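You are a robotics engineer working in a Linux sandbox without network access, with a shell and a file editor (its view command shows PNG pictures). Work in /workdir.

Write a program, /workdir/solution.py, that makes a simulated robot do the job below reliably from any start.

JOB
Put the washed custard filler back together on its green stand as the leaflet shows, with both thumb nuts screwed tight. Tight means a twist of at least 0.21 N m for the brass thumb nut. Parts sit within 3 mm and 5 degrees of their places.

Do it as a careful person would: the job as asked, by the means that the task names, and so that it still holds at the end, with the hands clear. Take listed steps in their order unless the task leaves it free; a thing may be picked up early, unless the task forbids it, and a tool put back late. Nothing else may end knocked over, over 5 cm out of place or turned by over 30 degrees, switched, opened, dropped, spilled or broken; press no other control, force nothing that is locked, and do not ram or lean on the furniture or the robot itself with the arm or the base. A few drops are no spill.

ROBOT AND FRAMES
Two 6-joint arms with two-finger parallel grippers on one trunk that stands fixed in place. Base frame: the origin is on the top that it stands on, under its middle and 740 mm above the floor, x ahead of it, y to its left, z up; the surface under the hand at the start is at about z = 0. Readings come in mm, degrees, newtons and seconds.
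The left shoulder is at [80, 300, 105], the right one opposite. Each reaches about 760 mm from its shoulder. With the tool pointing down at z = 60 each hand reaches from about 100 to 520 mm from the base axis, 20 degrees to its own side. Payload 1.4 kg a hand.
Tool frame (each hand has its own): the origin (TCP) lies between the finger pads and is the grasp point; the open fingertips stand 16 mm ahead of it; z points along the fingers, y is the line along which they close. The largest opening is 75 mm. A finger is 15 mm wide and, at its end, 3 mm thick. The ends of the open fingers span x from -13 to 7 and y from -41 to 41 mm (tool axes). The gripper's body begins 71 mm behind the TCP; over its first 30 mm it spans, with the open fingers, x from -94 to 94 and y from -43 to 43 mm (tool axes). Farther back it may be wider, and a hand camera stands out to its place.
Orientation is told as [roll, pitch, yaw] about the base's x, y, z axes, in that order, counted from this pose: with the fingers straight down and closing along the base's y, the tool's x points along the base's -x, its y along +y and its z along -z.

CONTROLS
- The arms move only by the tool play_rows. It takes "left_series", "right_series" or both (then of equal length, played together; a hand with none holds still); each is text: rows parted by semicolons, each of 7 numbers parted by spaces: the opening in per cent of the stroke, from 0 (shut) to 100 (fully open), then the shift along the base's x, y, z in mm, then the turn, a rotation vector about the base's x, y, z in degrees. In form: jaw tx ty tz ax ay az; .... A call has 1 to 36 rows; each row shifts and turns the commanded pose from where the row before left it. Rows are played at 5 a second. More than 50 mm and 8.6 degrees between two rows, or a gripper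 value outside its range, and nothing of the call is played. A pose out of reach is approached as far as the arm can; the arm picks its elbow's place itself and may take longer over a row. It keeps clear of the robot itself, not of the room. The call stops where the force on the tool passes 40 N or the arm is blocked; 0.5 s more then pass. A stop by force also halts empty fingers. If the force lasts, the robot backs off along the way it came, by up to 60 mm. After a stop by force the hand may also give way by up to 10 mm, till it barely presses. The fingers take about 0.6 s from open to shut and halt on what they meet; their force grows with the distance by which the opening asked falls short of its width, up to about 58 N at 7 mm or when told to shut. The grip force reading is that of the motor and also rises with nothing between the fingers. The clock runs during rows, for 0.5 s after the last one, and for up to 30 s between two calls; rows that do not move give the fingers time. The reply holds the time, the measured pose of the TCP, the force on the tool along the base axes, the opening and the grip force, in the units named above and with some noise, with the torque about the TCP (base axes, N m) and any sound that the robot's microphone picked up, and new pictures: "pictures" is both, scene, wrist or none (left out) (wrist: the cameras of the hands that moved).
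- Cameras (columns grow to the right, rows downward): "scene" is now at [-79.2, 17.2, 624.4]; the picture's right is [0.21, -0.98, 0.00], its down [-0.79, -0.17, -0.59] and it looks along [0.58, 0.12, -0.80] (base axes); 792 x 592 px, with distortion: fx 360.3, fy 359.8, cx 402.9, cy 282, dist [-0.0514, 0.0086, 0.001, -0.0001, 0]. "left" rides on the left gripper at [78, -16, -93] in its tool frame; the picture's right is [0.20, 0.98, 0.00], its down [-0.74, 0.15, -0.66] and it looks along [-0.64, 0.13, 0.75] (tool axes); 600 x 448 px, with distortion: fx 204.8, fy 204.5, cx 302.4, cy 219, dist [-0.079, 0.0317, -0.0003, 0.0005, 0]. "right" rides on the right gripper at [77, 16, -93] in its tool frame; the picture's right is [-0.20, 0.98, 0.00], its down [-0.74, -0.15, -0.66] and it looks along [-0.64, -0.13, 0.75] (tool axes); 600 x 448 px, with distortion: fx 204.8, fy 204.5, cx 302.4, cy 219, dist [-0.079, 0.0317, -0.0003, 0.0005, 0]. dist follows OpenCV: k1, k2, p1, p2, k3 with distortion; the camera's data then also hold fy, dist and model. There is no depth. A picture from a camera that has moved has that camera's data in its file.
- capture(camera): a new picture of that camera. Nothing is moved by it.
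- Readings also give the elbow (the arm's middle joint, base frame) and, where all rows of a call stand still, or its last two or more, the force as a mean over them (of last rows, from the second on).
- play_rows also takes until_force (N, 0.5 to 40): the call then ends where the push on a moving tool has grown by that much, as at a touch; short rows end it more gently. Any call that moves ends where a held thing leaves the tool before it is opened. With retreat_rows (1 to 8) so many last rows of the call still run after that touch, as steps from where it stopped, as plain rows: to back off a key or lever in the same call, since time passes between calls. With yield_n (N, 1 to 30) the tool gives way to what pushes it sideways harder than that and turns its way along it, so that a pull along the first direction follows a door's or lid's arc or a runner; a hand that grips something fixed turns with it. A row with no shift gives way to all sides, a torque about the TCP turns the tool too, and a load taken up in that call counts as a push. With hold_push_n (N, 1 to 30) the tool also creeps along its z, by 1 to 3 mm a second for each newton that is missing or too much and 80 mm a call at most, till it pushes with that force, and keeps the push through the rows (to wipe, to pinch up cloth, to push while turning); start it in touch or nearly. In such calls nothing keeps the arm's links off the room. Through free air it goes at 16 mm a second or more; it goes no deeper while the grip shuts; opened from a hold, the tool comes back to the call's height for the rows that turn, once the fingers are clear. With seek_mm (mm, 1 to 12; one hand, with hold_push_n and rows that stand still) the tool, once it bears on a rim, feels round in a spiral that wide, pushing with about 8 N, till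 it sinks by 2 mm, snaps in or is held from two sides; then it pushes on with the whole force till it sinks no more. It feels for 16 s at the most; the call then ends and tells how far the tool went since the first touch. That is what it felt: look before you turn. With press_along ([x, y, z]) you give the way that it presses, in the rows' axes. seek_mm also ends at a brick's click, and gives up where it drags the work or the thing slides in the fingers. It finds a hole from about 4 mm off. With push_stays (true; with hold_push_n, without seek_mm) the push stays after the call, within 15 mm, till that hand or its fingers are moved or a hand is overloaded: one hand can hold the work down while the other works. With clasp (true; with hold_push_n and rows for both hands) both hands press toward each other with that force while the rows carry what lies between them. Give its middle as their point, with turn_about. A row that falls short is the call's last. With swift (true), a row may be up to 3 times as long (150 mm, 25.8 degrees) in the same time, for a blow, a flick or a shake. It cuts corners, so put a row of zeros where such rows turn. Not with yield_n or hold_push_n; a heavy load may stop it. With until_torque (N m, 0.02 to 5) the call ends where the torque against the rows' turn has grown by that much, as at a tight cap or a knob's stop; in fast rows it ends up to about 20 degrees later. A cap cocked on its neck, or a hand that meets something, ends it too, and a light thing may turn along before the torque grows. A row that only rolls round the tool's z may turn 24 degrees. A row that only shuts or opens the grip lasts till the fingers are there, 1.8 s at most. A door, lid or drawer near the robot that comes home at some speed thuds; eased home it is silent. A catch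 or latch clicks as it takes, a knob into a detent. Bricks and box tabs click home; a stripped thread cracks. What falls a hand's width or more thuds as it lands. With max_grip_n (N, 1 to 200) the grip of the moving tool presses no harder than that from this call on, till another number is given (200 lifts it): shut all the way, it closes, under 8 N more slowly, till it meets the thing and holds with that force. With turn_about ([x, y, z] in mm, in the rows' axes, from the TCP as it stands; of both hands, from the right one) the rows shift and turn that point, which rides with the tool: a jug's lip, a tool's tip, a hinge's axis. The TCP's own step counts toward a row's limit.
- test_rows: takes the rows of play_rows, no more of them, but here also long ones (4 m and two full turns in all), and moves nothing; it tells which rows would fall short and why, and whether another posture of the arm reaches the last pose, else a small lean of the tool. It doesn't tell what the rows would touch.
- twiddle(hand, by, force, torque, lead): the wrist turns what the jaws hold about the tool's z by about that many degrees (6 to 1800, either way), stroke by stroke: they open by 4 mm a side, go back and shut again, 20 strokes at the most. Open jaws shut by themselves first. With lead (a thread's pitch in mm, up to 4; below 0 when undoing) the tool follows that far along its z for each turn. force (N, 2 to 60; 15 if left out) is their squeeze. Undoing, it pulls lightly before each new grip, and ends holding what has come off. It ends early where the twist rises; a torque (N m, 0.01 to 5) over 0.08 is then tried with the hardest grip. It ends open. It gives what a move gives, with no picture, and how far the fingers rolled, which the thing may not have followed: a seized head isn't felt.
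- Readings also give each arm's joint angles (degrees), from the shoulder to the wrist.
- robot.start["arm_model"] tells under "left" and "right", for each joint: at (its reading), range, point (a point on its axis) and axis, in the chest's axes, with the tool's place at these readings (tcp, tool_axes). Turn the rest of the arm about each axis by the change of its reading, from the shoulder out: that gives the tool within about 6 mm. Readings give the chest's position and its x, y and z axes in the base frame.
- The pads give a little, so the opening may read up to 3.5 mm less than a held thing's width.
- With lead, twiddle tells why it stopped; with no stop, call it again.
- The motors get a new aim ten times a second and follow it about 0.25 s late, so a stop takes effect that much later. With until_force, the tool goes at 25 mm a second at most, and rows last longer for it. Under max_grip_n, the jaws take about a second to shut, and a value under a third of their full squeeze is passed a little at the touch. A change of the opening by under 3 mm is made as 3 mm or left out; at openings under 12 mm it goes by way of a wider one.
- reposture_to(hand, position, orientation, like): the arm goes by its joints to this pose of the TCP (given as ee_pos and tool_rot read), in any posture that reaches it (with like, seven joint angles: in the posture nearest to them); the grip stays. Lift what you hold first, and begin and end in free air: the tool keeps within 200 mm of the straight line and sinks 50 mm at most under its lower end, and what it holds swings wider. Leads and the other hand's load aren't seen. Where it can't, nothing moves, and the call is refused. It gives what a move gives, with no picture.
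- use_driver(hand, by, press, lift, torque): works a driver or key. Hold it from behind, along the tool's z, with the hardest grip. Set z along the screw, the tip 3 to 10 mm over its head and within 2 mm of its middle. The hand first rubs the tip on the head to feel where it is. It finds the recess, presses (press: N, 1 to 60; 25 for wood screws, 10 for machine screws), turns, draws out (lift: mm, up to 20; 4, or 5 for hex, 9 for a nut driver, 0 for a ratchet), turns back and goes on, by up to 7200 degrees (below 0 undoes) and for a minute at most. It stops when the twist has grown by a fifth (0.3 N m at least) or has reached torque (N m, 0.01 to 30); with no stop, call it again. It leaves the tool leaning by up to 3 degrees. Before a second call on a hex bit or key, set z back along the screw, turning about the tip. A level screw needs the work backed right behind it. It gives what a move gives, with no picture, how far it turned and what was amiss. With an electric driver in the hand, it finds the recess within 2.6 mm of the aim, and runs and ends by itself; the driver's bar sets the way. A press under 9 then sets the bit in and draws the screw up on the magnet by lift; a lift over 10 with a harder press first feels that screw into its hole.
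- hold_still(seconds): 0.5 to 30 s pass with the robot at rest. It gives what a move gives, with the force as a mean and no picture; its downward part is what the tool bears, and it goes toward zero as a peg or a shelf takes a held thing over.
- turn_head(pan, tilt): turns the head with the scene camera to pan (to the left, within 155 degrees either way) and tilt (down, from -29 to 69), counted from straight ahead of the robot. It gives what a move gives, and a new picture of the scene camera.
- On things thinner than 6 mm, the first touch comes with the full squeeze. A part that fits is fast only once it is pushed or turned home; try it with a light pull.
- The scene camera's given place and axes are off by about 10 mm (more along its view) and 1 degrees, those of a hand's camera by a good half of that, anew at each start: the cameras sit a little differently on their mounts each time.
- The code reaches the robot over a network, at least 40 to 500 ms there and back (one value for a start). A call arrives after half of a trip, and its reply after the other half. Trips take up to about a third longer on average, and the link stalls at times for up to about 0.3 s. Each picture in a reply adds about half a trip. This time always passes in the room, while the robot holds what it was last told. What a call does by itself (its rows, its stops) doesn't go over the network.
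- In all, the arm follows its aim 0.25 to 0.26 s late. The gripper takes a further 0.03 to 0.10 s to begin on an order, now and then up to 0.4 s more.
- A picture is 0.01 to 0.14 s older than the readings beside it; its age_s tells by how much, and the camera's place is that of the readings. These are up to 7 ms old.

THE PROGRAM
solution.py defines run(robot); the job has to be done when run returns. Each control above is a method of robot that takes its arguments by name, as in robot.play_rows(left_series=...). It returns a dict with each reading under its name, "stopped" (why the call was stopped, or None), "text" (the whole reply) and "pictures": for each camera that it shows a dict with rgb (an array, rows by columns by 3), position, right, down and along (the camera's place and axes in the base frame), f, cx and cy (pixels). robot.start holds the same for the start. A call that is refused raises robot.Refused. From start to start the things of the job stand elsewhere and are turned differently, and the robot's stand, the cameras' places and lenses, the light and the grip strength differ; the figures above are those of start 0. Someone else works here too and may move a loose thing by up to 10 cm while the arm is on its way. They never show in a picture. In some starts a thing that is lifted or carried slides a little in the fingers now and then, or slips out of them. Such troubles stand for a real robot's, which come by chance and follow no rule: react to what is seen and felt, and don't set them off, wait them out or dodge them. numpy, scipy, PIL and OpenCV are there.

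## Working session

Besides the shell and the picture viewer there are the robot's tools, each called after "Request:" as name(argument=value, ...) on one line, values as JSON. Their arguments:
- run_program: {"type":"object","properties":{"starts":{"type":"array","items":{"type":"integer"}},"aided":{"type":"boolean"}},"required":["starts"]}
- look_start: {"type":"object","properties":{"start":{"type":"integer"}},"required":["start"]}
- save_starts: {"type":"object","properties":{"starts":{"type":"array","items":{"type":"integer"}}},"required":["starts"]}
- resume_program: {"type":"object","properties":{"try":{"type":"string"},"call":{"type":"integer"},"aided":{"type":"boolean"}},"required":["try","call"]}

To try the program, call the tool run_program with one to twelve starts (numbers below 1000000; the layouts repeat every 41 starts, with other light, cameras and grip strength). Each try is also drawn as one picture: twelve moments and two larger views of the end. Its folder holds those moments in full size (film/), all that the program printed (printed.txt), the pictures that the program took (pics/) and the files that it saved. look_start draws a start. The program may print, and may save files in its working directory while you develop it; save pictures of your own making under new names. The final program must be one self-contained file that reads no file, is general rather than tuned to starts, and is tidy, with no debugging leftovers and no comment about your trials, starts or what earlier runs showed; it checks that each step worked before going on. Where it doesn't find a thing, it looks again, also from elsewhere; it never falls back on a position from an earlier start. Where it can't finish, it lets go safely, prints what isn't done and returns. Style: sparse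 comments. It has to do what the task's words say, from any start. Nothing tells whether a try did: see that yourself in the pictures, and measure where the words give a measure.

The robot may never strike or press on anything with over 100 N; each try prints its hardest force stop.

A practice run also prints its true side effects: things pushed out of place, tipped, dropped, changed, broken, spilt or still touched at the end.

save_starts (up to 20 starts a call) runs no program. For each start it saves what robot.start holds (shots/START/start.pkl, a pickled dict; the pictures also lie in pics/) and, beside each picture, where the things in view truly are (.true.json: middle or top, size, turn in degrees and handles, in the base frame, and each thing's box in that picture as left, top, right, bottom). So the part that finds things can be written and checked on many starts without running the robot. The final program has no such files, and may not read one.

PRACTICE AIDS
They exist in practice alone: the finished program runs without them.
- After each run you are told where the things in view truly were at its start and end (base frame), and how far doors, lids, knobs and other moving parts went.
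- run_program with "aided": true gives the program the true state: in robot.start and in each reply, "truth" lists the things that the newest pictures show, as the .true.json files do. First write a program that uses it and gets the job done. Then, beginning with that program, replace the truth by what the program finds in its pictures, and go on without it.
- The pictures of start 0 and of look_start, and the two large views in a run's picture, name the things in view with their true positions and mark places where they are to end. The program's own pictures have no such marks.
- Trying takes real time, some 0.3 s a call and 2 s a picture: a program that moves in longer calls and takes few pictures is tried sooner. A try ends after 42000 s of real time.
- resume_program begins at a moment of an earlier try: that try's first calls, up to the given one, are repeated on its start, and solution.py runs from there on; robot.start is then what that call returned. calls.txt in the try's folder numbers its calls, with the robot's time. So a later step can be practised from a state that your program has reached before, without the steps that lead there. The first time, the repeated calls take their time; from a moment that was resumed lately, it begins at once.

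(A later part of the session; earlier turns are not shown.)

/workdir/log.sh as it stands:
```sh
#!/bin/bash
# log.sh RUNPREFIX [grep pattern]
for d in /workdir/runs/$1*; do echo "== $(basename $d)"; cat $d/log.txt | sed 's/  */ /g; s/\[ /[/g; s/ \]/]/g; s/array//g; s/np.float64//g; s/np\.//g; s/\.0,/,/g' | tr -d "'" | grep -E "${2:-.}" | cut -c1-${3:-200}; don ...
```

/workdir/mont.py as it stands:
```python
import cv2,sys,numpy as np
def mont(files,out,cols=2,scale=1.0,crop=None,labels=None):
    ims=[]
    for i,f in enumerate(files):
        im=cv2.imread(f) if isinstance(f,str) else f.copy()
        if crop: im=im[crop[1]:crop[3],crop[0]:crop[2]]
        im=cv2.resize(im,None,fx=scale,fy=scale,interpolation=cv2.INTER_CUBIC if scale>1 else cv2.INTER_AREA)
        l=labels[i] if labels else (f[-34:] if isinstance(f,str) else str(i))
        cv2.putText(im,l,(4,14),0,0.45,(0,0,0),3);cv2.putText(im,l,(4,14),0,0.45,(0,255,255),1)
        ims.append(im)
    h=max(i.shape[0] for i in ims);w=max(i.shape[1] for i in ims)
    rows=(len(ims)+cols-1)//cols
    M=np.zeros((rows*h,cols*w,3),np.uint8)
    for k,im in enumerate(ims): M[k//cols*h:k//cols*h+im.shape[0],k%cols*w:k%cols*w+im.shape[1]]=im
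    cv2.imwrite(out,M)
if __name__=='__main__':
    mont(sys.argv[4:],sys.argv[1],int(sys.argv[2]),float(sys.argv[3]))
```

```bash
cd /workdir && R=runs/055_start1/o; ls $R | grep -E "^0(3[4-9])" | tr '\n' ' '; python mont.py /tmp/m.png 2 0.7 $R/012_scan.jpg $R/034_scan.jpg $(ls $R/03[5-9]_nozzle.jpg $R/04[0-3]_nozzle.jpg 2>/dev/null | tail -2); ./log.sh 062_start157 '!!|>>|adopt' 170 | head -8
```

```text
034_nozzle.jpg 034_scan.jpg 035_nozzle.jpg 036_held.jpg 036_stand.jpg 037_seat.jpg 037_stand.jpg 038_nozzle.jpg == 062_start157
[31 147s p18] !! play_rows stopped in row 6 (left hand): the held thing left the tool; the commanded pose is now the measured one {}
[31 147s p18] >> the gasket is not in the fingers
[32 148s p18] !! play_rows None {heard: thud}
[37 160s p20] adopt gasket [124. 692. 15.] lean 2 match 1.46
[40 176s p22] !! play_rows stopped in row 4 (left hand): the arm was blocked (forearm on something outside); the commanded pose is now the measured one {}
[40 176s p22] >> the left arm was stopped: stopped in row 4 (left hand): the arm was blocked (forearm on something outside); the commanded pose is now the measured one
[52 212s p25] !! play_rows stopped in row 7 (left hand): the held thing left the tool; the commanded pose is now the measured one {}
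```

View /tmp/m.png

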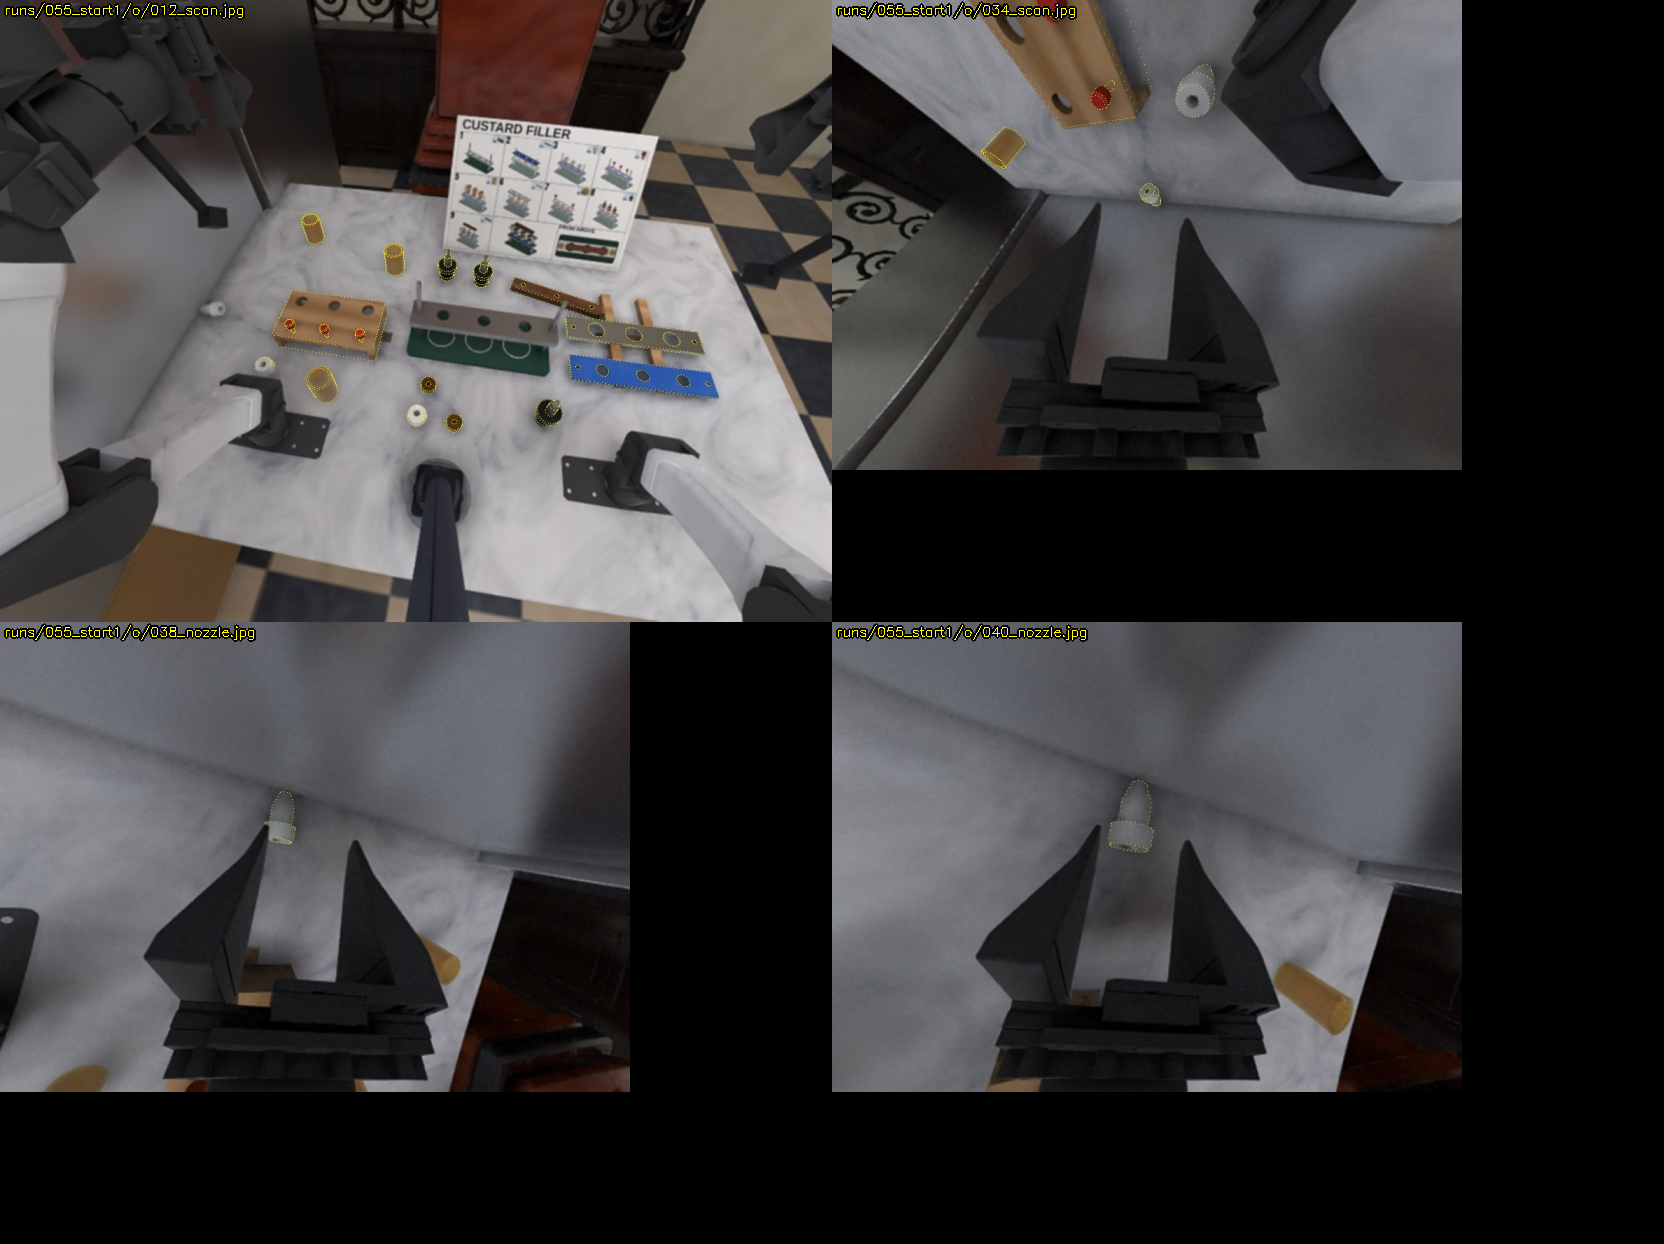

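```bash
cd /workdir && ls && wc -l src/*.py && grep -n "RACK_TO_FRIDGE" -r src/*.py && cat src/x0.py
```

```text
__pycache__
acc.py
acc2.py
all.sh
ba.py
base.py
body.py
build.py
cal.py
cal2.py
cals.pkl
cases.py
cases2.py
crop.py
crop2.py
dbg.py
det.py
det2.py
det2s.py
drift.py
dry.py
ed.py
fitkin.py
fl.py
g1.py
g2.py
g3.py
g4.py
g5.py
g6.py
g7.py
g8.py
g9.py
geo.py
grip.pkl
guard_d.pkl
guard_in.pkl
kin.py
last.sh
lib.py
lint.py
log.sh
mont.py
mv.py
nutatt.py
off.py
pics
pl.py
plays.py
pn.py
prof.py
prof2.py
prof3.py
prof4.py
pt.py
py
runs
seat.py
seat_s.py
sfm.py
shots
sight.pkl
sim.py
solution.py
src
src_old43
src_old49
src_old50
src_old54
src_old55
src_old59
src_old61
src_old62
src_old63
start0
t1.py
t2.py
t3.py
t4.py
t5.py
t6.py
t7.py
t8.py
tab.py
tr.py
tw.py
views0.pkl
vis.py
why.py
   194 src/dev.py
   129 src/p1_geo.py
   197 src/p2_shapes.py
   277 src/p3_vision.py
   355 src/p4_rig.py
   416 src/p5_world.py
   421 src/p6_plan.py
   767 src/p7_job.py
     5 src/x0.py
    10 src/x1.py
    45 src/x2.py
     8 src/x3.py
  2824 total
src/p5_world.py:18:RACK_TO_FRIDGE = 265
src/p5_world.py:138:        fridge = [part.middle()[1] + RACK_TO_FRIDGE for part in self.parts if part.kind == 'rack']

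def run(robot):
    global VERBOSE, UNTIL, CAP
    VERBOSE = False; UNTIL = None; CAP = 4000
    whole(fresh(robot))
```

```bash
cd /workdir && cat src/p5_world.py 2>/dev/null || ls src
```

```text
# ---------------------------------------------------------------- what is where

# Kind: how many, height of its foot, height and size of its coloured patch, least edge and colour match.
KINDS = {
    'gasket': (1, 16, 20, (52, 272), .6, .5), 'plate': (1, 16, 22, (52, 272), .52, .4),
    'rack': (1, 0, 40, (111, 200), .5, .5), 'bar': (1, 3, 15, (28, 200), .5, .35),
    'valve': (3, 24, 55, (18, 18), .33, .3), 'piston': (3, 0, 25, (44, 44), .48, .45),
    'barrel': (3, 0, 31, (48, 48), .5, .5), 'nut': (2, 0, 12, (28, 28), .7, .4),
    'nozzle': (3, 0, 51, (32, 32), .52, .35),
}
STRIPS = ('gasket', 'plate', 'bar')
# How far each kind is tipped over in the ways that it can come to rest.
ATTITUDES = {'gasket': (0,), 'plate': (0,), 'rack': (0,), 'bar': (0, 90, 45, -45), 'valve': (84, 180),
             'piston': (0, 80, 112), 'barrel': (0, 90), 'nut': (0, 90, 180), 'nozzle': (0, 78, 180)}
LEVELS = (0, 8, 16, 46, 84, 152)
RACK_TO_FRIDGE = 265
# What a match counts for when the part is not where and how such parts are put out to dry.
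UNUSUAL = {'nozzle': 1, 'valve': .65, 'barrel': .85, 'piston': .9, 'nut': .95, 'bar': .95, 'gasket': .98,
           'plate': .93, 'rack': .5}


def lying(kind, tilt, axis=1):
    """The pose of a part that rests on z = 0, tipped so far, with its middle over the origin."""
    shape, R = SHAPES[kind], about(axis, tilt)
    return pose([*-(R @ shape.centre)[:2], -(shape.corners @ R[2]).min()], R)


def leeway(kind, M, sigma, askew=False):
    """The covariance of a resting part's pose, given that of its place."""
    if kind in STRIPS or kind == 'rack':
        axes = np.kron(np.eye(2), about(2, heading(M[:3, 1]) - 90))
        roll, pitch = (10, 4) if askew else {'bar': (8, 2), 'rack': (.4, .4)}.get(kind, (1.5, 1))
        return axes @ spread(sigma, sigma, 3 + 4 * askew, pitch, roll, max(sigma / 3, 1.5)) @ axes.T
    if askew:
        return spread(sigma, sigma, 4, 10, 10, 10)
    if abs(M[2, 2]) > .9:
        return spread(sigma, sigma, 1, .4, .4, .1)
    return spread(sigma, sigma, 1, 3, 3, 3 + sigma)


def either_end_up(view, kind, M):
    """The better fit of a standing part and of the same on its head. A nut's top always fits more crisply."""
    shape, options = SHAPES[kind], [M]
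    for _ in range(2):
        other = options[-1] @ pose(2 * shape.centre, FLIP)
        other[2, 3] += max(-1 - apply(other, shape.corners)[:, 2].min(), 0)
        options.append(locate([view], shape, other, leeway(kind, other, 4), count=200))
    return max(options, key=lambda N: quality([view], shape, N)[0] + (.08 if kind == 'nut' else -.02) * (N[2, 2] < 0))


class Part:
    def __init__(self, kind, M, match=0.):
        self.kind, self.shape, self.pose, self.match = kind, SHAPES[kind], M, match
        self.seat = self.arm = self.origin = None
        self.home = self.doubted = self.cornered = self.strayed = self.awkward = False
        self.seen_from, self.failed, self.former = np.inf, [], M

    def middle(self):
        return apply(self.pose, self.shape.centre)

    def loose(self):
        return self.seat is None and self.arm is None and not self.doubted

    def on_table(self, view):
        """False if the part is at the table's height but the table is not seen around it."""
        around = ring(self.shape.radius + 12, 0)[:, :3] + self.middle() * [1, 1, 0]
        around = around[view.shows(around)]
        if self.middle()[2] > 50 or len(around) < 6:
            return True
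        return sample(view.tint('pale', 1), view.project(around[None])).mean() > .5

    def over(self, tool):
        """How far the part stands above the finger ends."""
        return apply(self.pose, self.shape.corners)[:, 2].max() - apply(tool, [0, 0, 16])[2]


class Obstacles:
    """Bodies (shape, pose) or (shape, pose, extra room to be left)."""

    def __init__(self, bodies):
        self.shapes = [body[0] for body in bodies]
        self.local = np.array([inverse(body[1]) for body in bodies])
        self.pads = np.array([sum(body[2:]) for body in bodies])
        self.low, self.high = (np.array([getattr(s, end) for s in self.shapes]) for end in ('low', 'high'))

    def gap(self, bodies, enough=30., floor=True):
        """The least distance of the bodies from these obstacles and from the table."""
        least = enough
        for shape, M in bodies:
            if floor:
                least = min(least, apply(M, shape.corners)[:, 2].min())
            c = (self.local @ M @ np.r_[shape.centre, 1])[:, :3]
            for k in np.flatnonzero(length(c - c.clip(self.low, self.high)) - shape.radius < max(least, 0) + self.pads):
                X, reach = apply(self.local[k] @ M, shape.surface()), max(least, 0) + self.pads[k]
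                X = X[((X > self.low[k] - reach) & (X < self.high[k] + reach)).all(1)]
                if len(X):
                    least = min(least, self.shapes[k].gap(X).min() - self.pads[k])
        return least

    def room(self, point):
        return self.gap([(DOT, pose(point))], 150, False)


class World:
    def __init__(self, robot):
        self.robot, self.calibration = robot, Calibration()
        self.arms = [Arm(robot, name, self.calibration) for name in SIDES]
        self.parts, self.fixtures, self.ghosts = [], {}, []
        self.has_stand, self.reference, self.bound = False, STAND, 470.
        self.unsettled = False

    def bodies(self, skip=(), stand=True):
        """Everything known but the arms' moving links."""
        M = self.calibration.stand()
        for part in self.parts:
            if part.arm:
                part.pose = part.arm.tool() @ part.arm.grip
            elif part.seat is not None:
                part.pose = M @ part.seat
        feet = [(PEDESTAL, self.calibration.base(side) @ pose([60, 300 * side, 0])) for side in SIDES.values()]
        parts = [(part.shape, part.pose) for part in self.parts if part not in skip]
        return [*feet, *self.fixtures.values(), *[(STAND, M)] * (stand and self.has_stand), *parts]

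    def obstacles(self, arm, skip, other_at, guard):
        """What an arm has to keep off, with room for the guard that keeps the robot clear of itself."""
        other = self.arms[arm is self.arms[0]].bodies(other_at)
        things = [(shape, M, guard * (shape is PEDESTAL)) for shape, M in self.bodies([arm.held, *skip])]
        return [*things, *((*body, guard + 15) for body in other), (MAST, pose(), .7 * guard), self.wall()]

    def wall(self):
        return WALL, pose([300, self.bound, 0])

    def keep_bound(self):
        """The arms stay within a hand's width of where things are known to lie, and off the fridge."""
        edge = max(apply(part.pose, part.shape.corners)[:, 1].max() for part in self.parts)
        fridge = [part.middle()[1] + RACK_TO_FRIDGE for part in self.parts if part.kind == 'rack']
        self.bound = max(self.bound, min([edge + 55, *fridge]))

    def scene_view(self, picture):
        given = pose(picture['position'], Rotation.from_matrix(
            np.transpose([picture[axis] for axis in ('right', 'down', 'along')])).as_matrix())
        view = View(picture, given)
        view.eye = lambda x: given @ nudge(pose(), x[Calibration.SCENE])
        view.own, view.blurred = [body for arm in self.arms for body in arm.bodies()], True
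        return view

    def wrist_view(self, arm):
        view = View(arm.picture(), pose())
        view.eye, view.blurred = arm.eye(), False
        view.pose = view.eye(self.calibration.x)
        view.mounted = [shape for shape, _ in arm.hand(pose(), arm.opening)[:2]]
        view.side, view.own = arm.side, self.arms[arm is self.arms[0]].bodies()
        return view

    def prepare(self, view, skip=(), stand=True):
        view.pose = view.eye(self.calibration.x)
        view.bodies = view.own + self.bodies([*skip, *(part for part in self.parts if part.doubted)], stand)
        if not view.blurred:
            tool = view.pose @ inverse(self.calibration.mount(view.side))
            view.bodies += [(shape, tool) for shape in view.mounted]
        return view

    def gauge_gripper(self, arm):
        known = self.calibration
        return known.measure(View(arm.picture(), pose()), gripper_edges(arm.side, arm.opening),
                             lambda x: known.mount(arm.side, x), lambda x: pose())

    def gauge(self, view):
        """Learns from the stand, if it is in sight; where it is not as expected, it may have been shifted."""
        known, plates = self.calibration, [part for part in self.parts if part.kind == 'plate' and part.home]
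        self.reference = PLATED_STAND if plates else STAND
        share = visible_edges(self.prepare(view, plates, stand=False), self.reference, known.stand())[2]
        for shift, needed, least in (0, .18, .4), (5, .35, .6), (35, .45, .65):
            if share > needed:
                before = known.P.copy()
                known.loosen(shift, shift / 3)
                if known.measure(view, self.reference, view.eye, known.stand, least):
                    return True
                known.P = before
        return False

    def find_stand(self, view):
        self.prepare(view, stand=False)
        for x, y, yaw in patches(view, 'green', 8, (70, 280))[:3]:
            M = locate([view], STAND, pose([x, y, 0], about(2, yaw)), spread(15, 20, 6, .5, .5, 4), count=800)
            if min(quality([view], STAND, M)[:2]) > .45:
                known = self.calibration
                known.origin, known.x[known.STAND] = pose([*M[:2, 3], 0], about(2, heading(M[:3, 0]))), 0
                known.loosen(30, 6)
                self.has_stand = True
                return self.gauge(view)
        return False

    def find_leaflet(self, view):
        shape, found = LEAFLET, []
        self.fixtures.pop('leaflet', None)
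        self.prepare(view)
        for x, y in product(range(450, 700, 50), range(-300, 400, 60)):
            M = search([view], shape, pose([x, y, 0]), spread(20, 25, 1, .3, .3, 2), 150, 3)
            edge, _, share = quality([view], shape, M)
            found.append((edge * min(share, .7), len(found), M))
        score, _, M = max(found)
        if score > .25:
            self.fixtures['leaflet'] = shape, locate([view], shape, M, spread(5, 5, 1, .3, .3, 1))
        return score > .25

    def find_rails(self, views):
        """Finds the rails on which the plate lies at first."""
        for plate in self.parts:
            if plate.kind == 'plate' and not plate.strayed:
                views = [self.prepare(view) for view in views]
                starts = [pose([*plate.pose[:2, 3], 0], about(2, heading(plate.pose[:3, 0]) + yaw)) for yaw in (0, 180)]
                found = [locate(views, RAILS, M, spread(s, s, .5, .2, .2, s / 8)) for M in starts for s in (5, 15)]
                M = max(found, key=lambda option: sum(quality(views, RAILS, option)[:2]))
                if sum(quality(views, RAILS, M)[:2]) > .4:
                    self.fixtures['rails'] = RAILS, M

    def count(self, kind):
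        return sum(part.kind == kind and not part.doubted for part in self.parts)

    def missing(self):
        return [kind for kind, (count, *_) in KINDS.items() if self.count(kind) < count]

    def match(self, view, kind, M, expected=False):
        """How well a part of this kind at M fits the picture; below 1 it is not there."""
        edge, colour, share = quality([view], SHAPES[kind], M)
        plain = min(edge / .85, colour / .12)
        edge, colour = edge / (KINDS[kind][4] - .09 * (kind == 'nut' and lean(M) > 30)), colour / KINDS[kind][5]
        if kind == 'nozzle':
            return (edge + .25 * (min(colour, 1.2) - .5)) * min(1, share / .55)
        return max(min(edge, (edge + colour) / 2, 1.3 * colour), .8 * edge * expected, plain) * min(1, share / .45)

    def guesses(self, view, sought, X, yaw, things):
        """Groups of poses in which a part could rest on the ray through X, each with how odd it is:
        as put out to dry, resting otherwise, or askew against something."""
        kind, shape, eye = sought.kind, sought.shape, view.pose[:3, 3]

        def spot(z):
            return eye + (X - eye) * (z - eye[2]) / (X[2] - eye[2])

        def placed(rest, level, point=shape.centre):
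            rest = shifted(rest, apply(rest, point) * [-1, -1, 0])
            x, y, _ = spot(level + apply(rest, point)[2])
            if level and not things.room([x, y, level - 3]) < 0 < things.room([x, y, level + 6]):
                return []
            yaws = range(0, 360, 30) if abs(rest[2, 2]) < .99 and kind not in STRIPS else [yaw]
            return [pose([x, y, level], about(2, way)) @ rest for way in yaws]

        if kind != 'valve' or things.room([*X[:2], 25]) < 5 or not self.count('rack'):
            yield 0, [pose([*X[:2], KINDS[kind][1]], about(2, yaw))]
        heads = {'nozzle': [45 * UP], 'piston': [shape.painted.centre]}.get(kind, [])
        for tilt, level, point in product(ATTITUDES[kind], LEVELS, [shape.centre, *heads]):
            if tilt or abs(level - KINDS[kind][1]) > 4:
                yield 1, placed(lying(kind, tilt), level, point)
        for level in LEVELS * sought.strayed:
            if things.room(spot(level + 15)) < shape.radius:
                tilts = (-20, -12, -5, 5, 12, 20) if kind in STRIPS else range(0, 180, 30)
                yield 2, [M for tilt in tilts for M in placed(lying(kind, tilt, kind not in STRIPS), level)]

    def explain(self, view, sought, X, yaw):
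        """The pose of the sought part that best fits a patch of its colour at X, as a new part."""
        kind, shape, size = sought.kind, sought.shape, KINDS[sought.kind][3][1]
        things = Obstacles(self.bodies([sought, *(part for part in self.parts if part.doubted)]))
        best = Part(kind, pose())
        for odd, group in self.guesses(view, sought, X, yaw, things):
            rough = [search([view], shape, M, leeway(kind, M, 8 + size / 30, odd > 1), 60 + size, 2) for M in group]
            for M in sorted(rough, key=lambda M: merit(view, shape, M, 1))[-3:]:
                if kind in STRIPS:
                    M = slid(view, shape, fit([view], shape, M, M, leeway(kind, M, 4, odd > 1))[0])
                part = Part(kind, locate([view], shape, M, leeway(kind, M, 4, odd > 1), count=150, rounds=3))
                part.match = self.match(view, kind, part.pose) * (UNUSUAL[kind] * part.on_table(view) if odd else 1)
                if odd > 1:
                    part.match *= (.8 if kind == 'nozzle' else .92) * (things.gap([(shape, part.pose)], 6, False) < 5)
                usual = .15 * (not sought.strayed)
                best = max(best, part, key=lambda p: p.match + usual * (p.match > 1 and lean(p.pose) < 20))
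            if best.match > 1.25 and kind not in STRIPS and not sought.strayed:
                break
        return best

    def candidates(self, view, kind):
        sought = next((part for part in self.parts if part.kind == kind and part.doubted), Part(kind, pose()))
        height, size = KINDS[kind][2:4]
        found = patches(view, sought.shape.colour, height, size)
        spots = np.c_[found[:, :2], np.full(len(found), height)]
        shown = np.any([view.shows(spots + corner, view.own) for corner in box((-9, 9), (-9, 9), [0])], 0)
        shown &= view.shows(spots, view.bodies[len(view.own):])
        chosen = np.arange(len(found))[:3] if size[1] > 60 else np.flatnonzero(shown)[:8]
        if sought.strayed and size[1] < 60:
            screens = [body for body in view.bodies if body[0].colour in (None, sought.shape.colour)]
            chosen = [*chosen, *np.flatnonzero(view.shows(spots, screens) & ~shown)[:3]]
        return [self.explain(view, sought, spots[k], found[k, 2]) for k in chosen]

    def discover(self, view, kind):
        new = []
        for part in sorted(self.candidates(self.prepare(view), kind), key=lambda part: -part.match):
            skip = [p for p in self.parts if p.doubted or (p.kind, kind) == ('rack', 'valve')]
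            known, middle = Obstacles([(MAST, pose(), 15), *self.bodies(skip)]), part.middle()
            plain = kind in STRIPS and part.match > 1.5
            alone = known.gap([(part.shape, part.pose)], 0, False) > -10 and (plain or known.room(middle) > 4)
            ghosts = sum(k == kind and length(X - middle) < 25 for k, X in self.ghosts)
            ghosts += kind == 'nozzle' and view.blurred and any(p.kind == kind for p in skip)
            double = new and not view.shows(middle[None], new)[0]
            if part.match > 1 + .15 * ghosts and self.count(kind) < KINDS[kind][0] and alone and not double:
                self.adopt(part)
                new.append((part.shape, part.pose))

    def adopt(self, part):
        doubted = [p for p in self.parts if p.kind == part.kind and p.doubted]
        if doubted:
            old = min(doubted, key=lambda p: length(p.middle() - part.middle()))
            part.failed, part.former, part.strayed = old.failed, old.pose, True
            self.parts.remove(old)
        self.parts.append(part)
        self.keep_bound()

    def doubt(self, part):
        """Marks a part as missing; its last place stays an obstacle till it is found."""
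        if part.pose[2, 3] > 40:
            part.pose = pose([*part.pose[:2, 3], 0], part.pose[:3, :3])
        part.doubted = part.strayed = self.unsettled = True
        part.seat, part.home = None, False

    def reject(self, part):
        """Doubts a part, and asks for a better match before one is believed to be there again."""
        self.ghosts.append((part.kind, part.middle()))
        self.doubt(part)

    def scan(self, view):
        for kind in self.missing():
            self.discover(view, kind)
            if kind == 'plate' and 'rails' not in self.fixtures:
                self.find_rails([view])

    def refine(self, view, part, sigma, least=0):
        """Looks for a loose part near where it was seen; tells whether it is there."""
        self.prepare(view, [p for p in self.parts if p is part or (p.kind, part.kind) == ('valve', 'rack')])
        M = locate([view], part.shape, part.pose, leeway(part.kind, part.pose, sigma), count=40 * sigma + 100)
        if sigma > 7 and (part.kind in STRIPS or part.strayed or lean(M) > 30 or sigma > 12):
            other = self.explain(view, part, part.middle(), heading(part.pose[:3, 1]) - 90).pose
            lead = -.1 if part.strayed and sigma > 8 else .05
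            if merit(view, part.shape, other) > merit(view, part.shape, M) + lead:
                M = other
        if part.kind in STRIPS:
            M = aligned(view, part.shape, M)
        if part.kind in ('nut', 'nozzle') and abs(M[2, 2]) > .9 and length(M[:3, 3] - view.pose[:3, 3]) < 260:
            M = either_end_up(view, part.kind, M)
        match = self.match(view, part.kind, M, True)
        twins = [p.pose for p in self.parts if p.kind == part.kind and p is not part and not p.doubted]
        there = match > max(least, .62 if length(M[:3, 3] - part.pose[:3, 3]) < 2.5 else .9)
        there &= all(length((M - N)[:3, 3]) > 10 for N in twins)
        if there:
            part.pose, part.match = M, match
        return there

    def bears_out(self, view, part, sigma, least=0):
        """Makes sure of a part, unless it is hidden in this view; rejects it if it is not there."""
        if self.in_sight(view, part) > .4 and not any(self.refine(view, part, s, least) for s in (sigma, 14)):
            self.reject(part)
        return not part.doubted

    def in_sight(self, view, part):
        return visible_edges(self.prepare(view, [part]), part.shape, part.pose)[2]

    def review(self, view):
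        """Improves the loose parts that a hand's picture shows well, and misses those that are plainly gone."""
        for part in self.parts:
            distance = length(part.middle() - view.pose[:3, 3])
            if part.loose() and distance < min(330, max(part.seen_from + 30, 260)):
                if self.in_sight(view, part) > .6:
                    if self.refine(view, part, 6):
                        part.seen_from = distance
                    elif distance < 260 and part.kind != 'rack' and not self.refine(view, part, 14):
                        self.doubt(part)

    def weigh(self, view, arm):
        """Measures how the held part sits in the fingers; tells whether it was seen there."""
        part, tool = arm.held, view.pose @ inverse(self.calibration.mount(arm.side))
        self.prepare(view, [part])
        expected = tool @ arm.taken
        lever = np.eye(6)
        lever[:3, 3:] = np.radians(np.cross(np.eye(3), expected[:3, 3] - apply(tool, PAD)).T)
        lever = lever @ np.kron(np.eye(2), tool[:3, :3])
        snug, slack = (lever @ spread(*s) @ lever.T for s in ((1.2, .4, 1, 1, 2.5, 1), (5, .6, 5, 1.5, 10, 1.5)))
        M = fit([view], part.shape, tool @ arm.grip, expected, snug, (3, 2, 2))[0]
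        near = quality([view], part.shape, M)[0]
        for swivel, lead in (0, .06), (-25, .15), (25, .15):
            if swivel and (near > .5 or part.kind in STRIPS):
                break
            start = tool @ pose(PAD, about(1, swivel)) @ pose(-PAD) @ arm.grip
            N = locate([view], part.shape, start, slack, count=600, rounds=5)
            far = quality([view], part.shape, N)[0]
            if far * min(1, extent(view, part.shape, N) / (.95 * extent(view, part.shape, M) + 1e-6)) > near + lead:
                M, near, arm.taken = N, far, inverse(tool) @ N
        if part.kind in STRIPS and (N := aligned(view, part.shape, M)) is not M:
            M, arm.taken = N, inverse(tool) @ N
        if near > .3:
            arm.grip = inverse(tool) @ M
        return near > .3

    def seated(self, view, part, seat, proud):
        """Where the part is in the stand's frame, if it is seen on its seat or up to so far above it."""
        self.prepare(view, [part])
        stand, shape, found = self.calibration.stand(), part.shape, [(0, 0, None)]
        cov = spread(.5, .5, 2, .7, .7, .3)
        for height in np.arange(0, proud + 1, 4.):
            start = stand @ shifted(seat, height * UP)
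            near = fit([view], shape, start, start, cov)[0]
            for M in near, locate([view], shape, start, 2 * cov, count=150, rounds=3):
                edge, colour, _ = quality([view], shape, M)
                M = inverse(stand) @ M
                like = edge > .55 if shape.colour in ('white', 'steel') else edge > .4 and colour > .2
                if like and M[2, 3] > seat[2, 3] - 3:
                    found.append((edge + .6 * colour - abs(M[2, 3] - seat[2, 3]).clip(0, 3) / 100, len(found), M))
        return max(found)[2]
```

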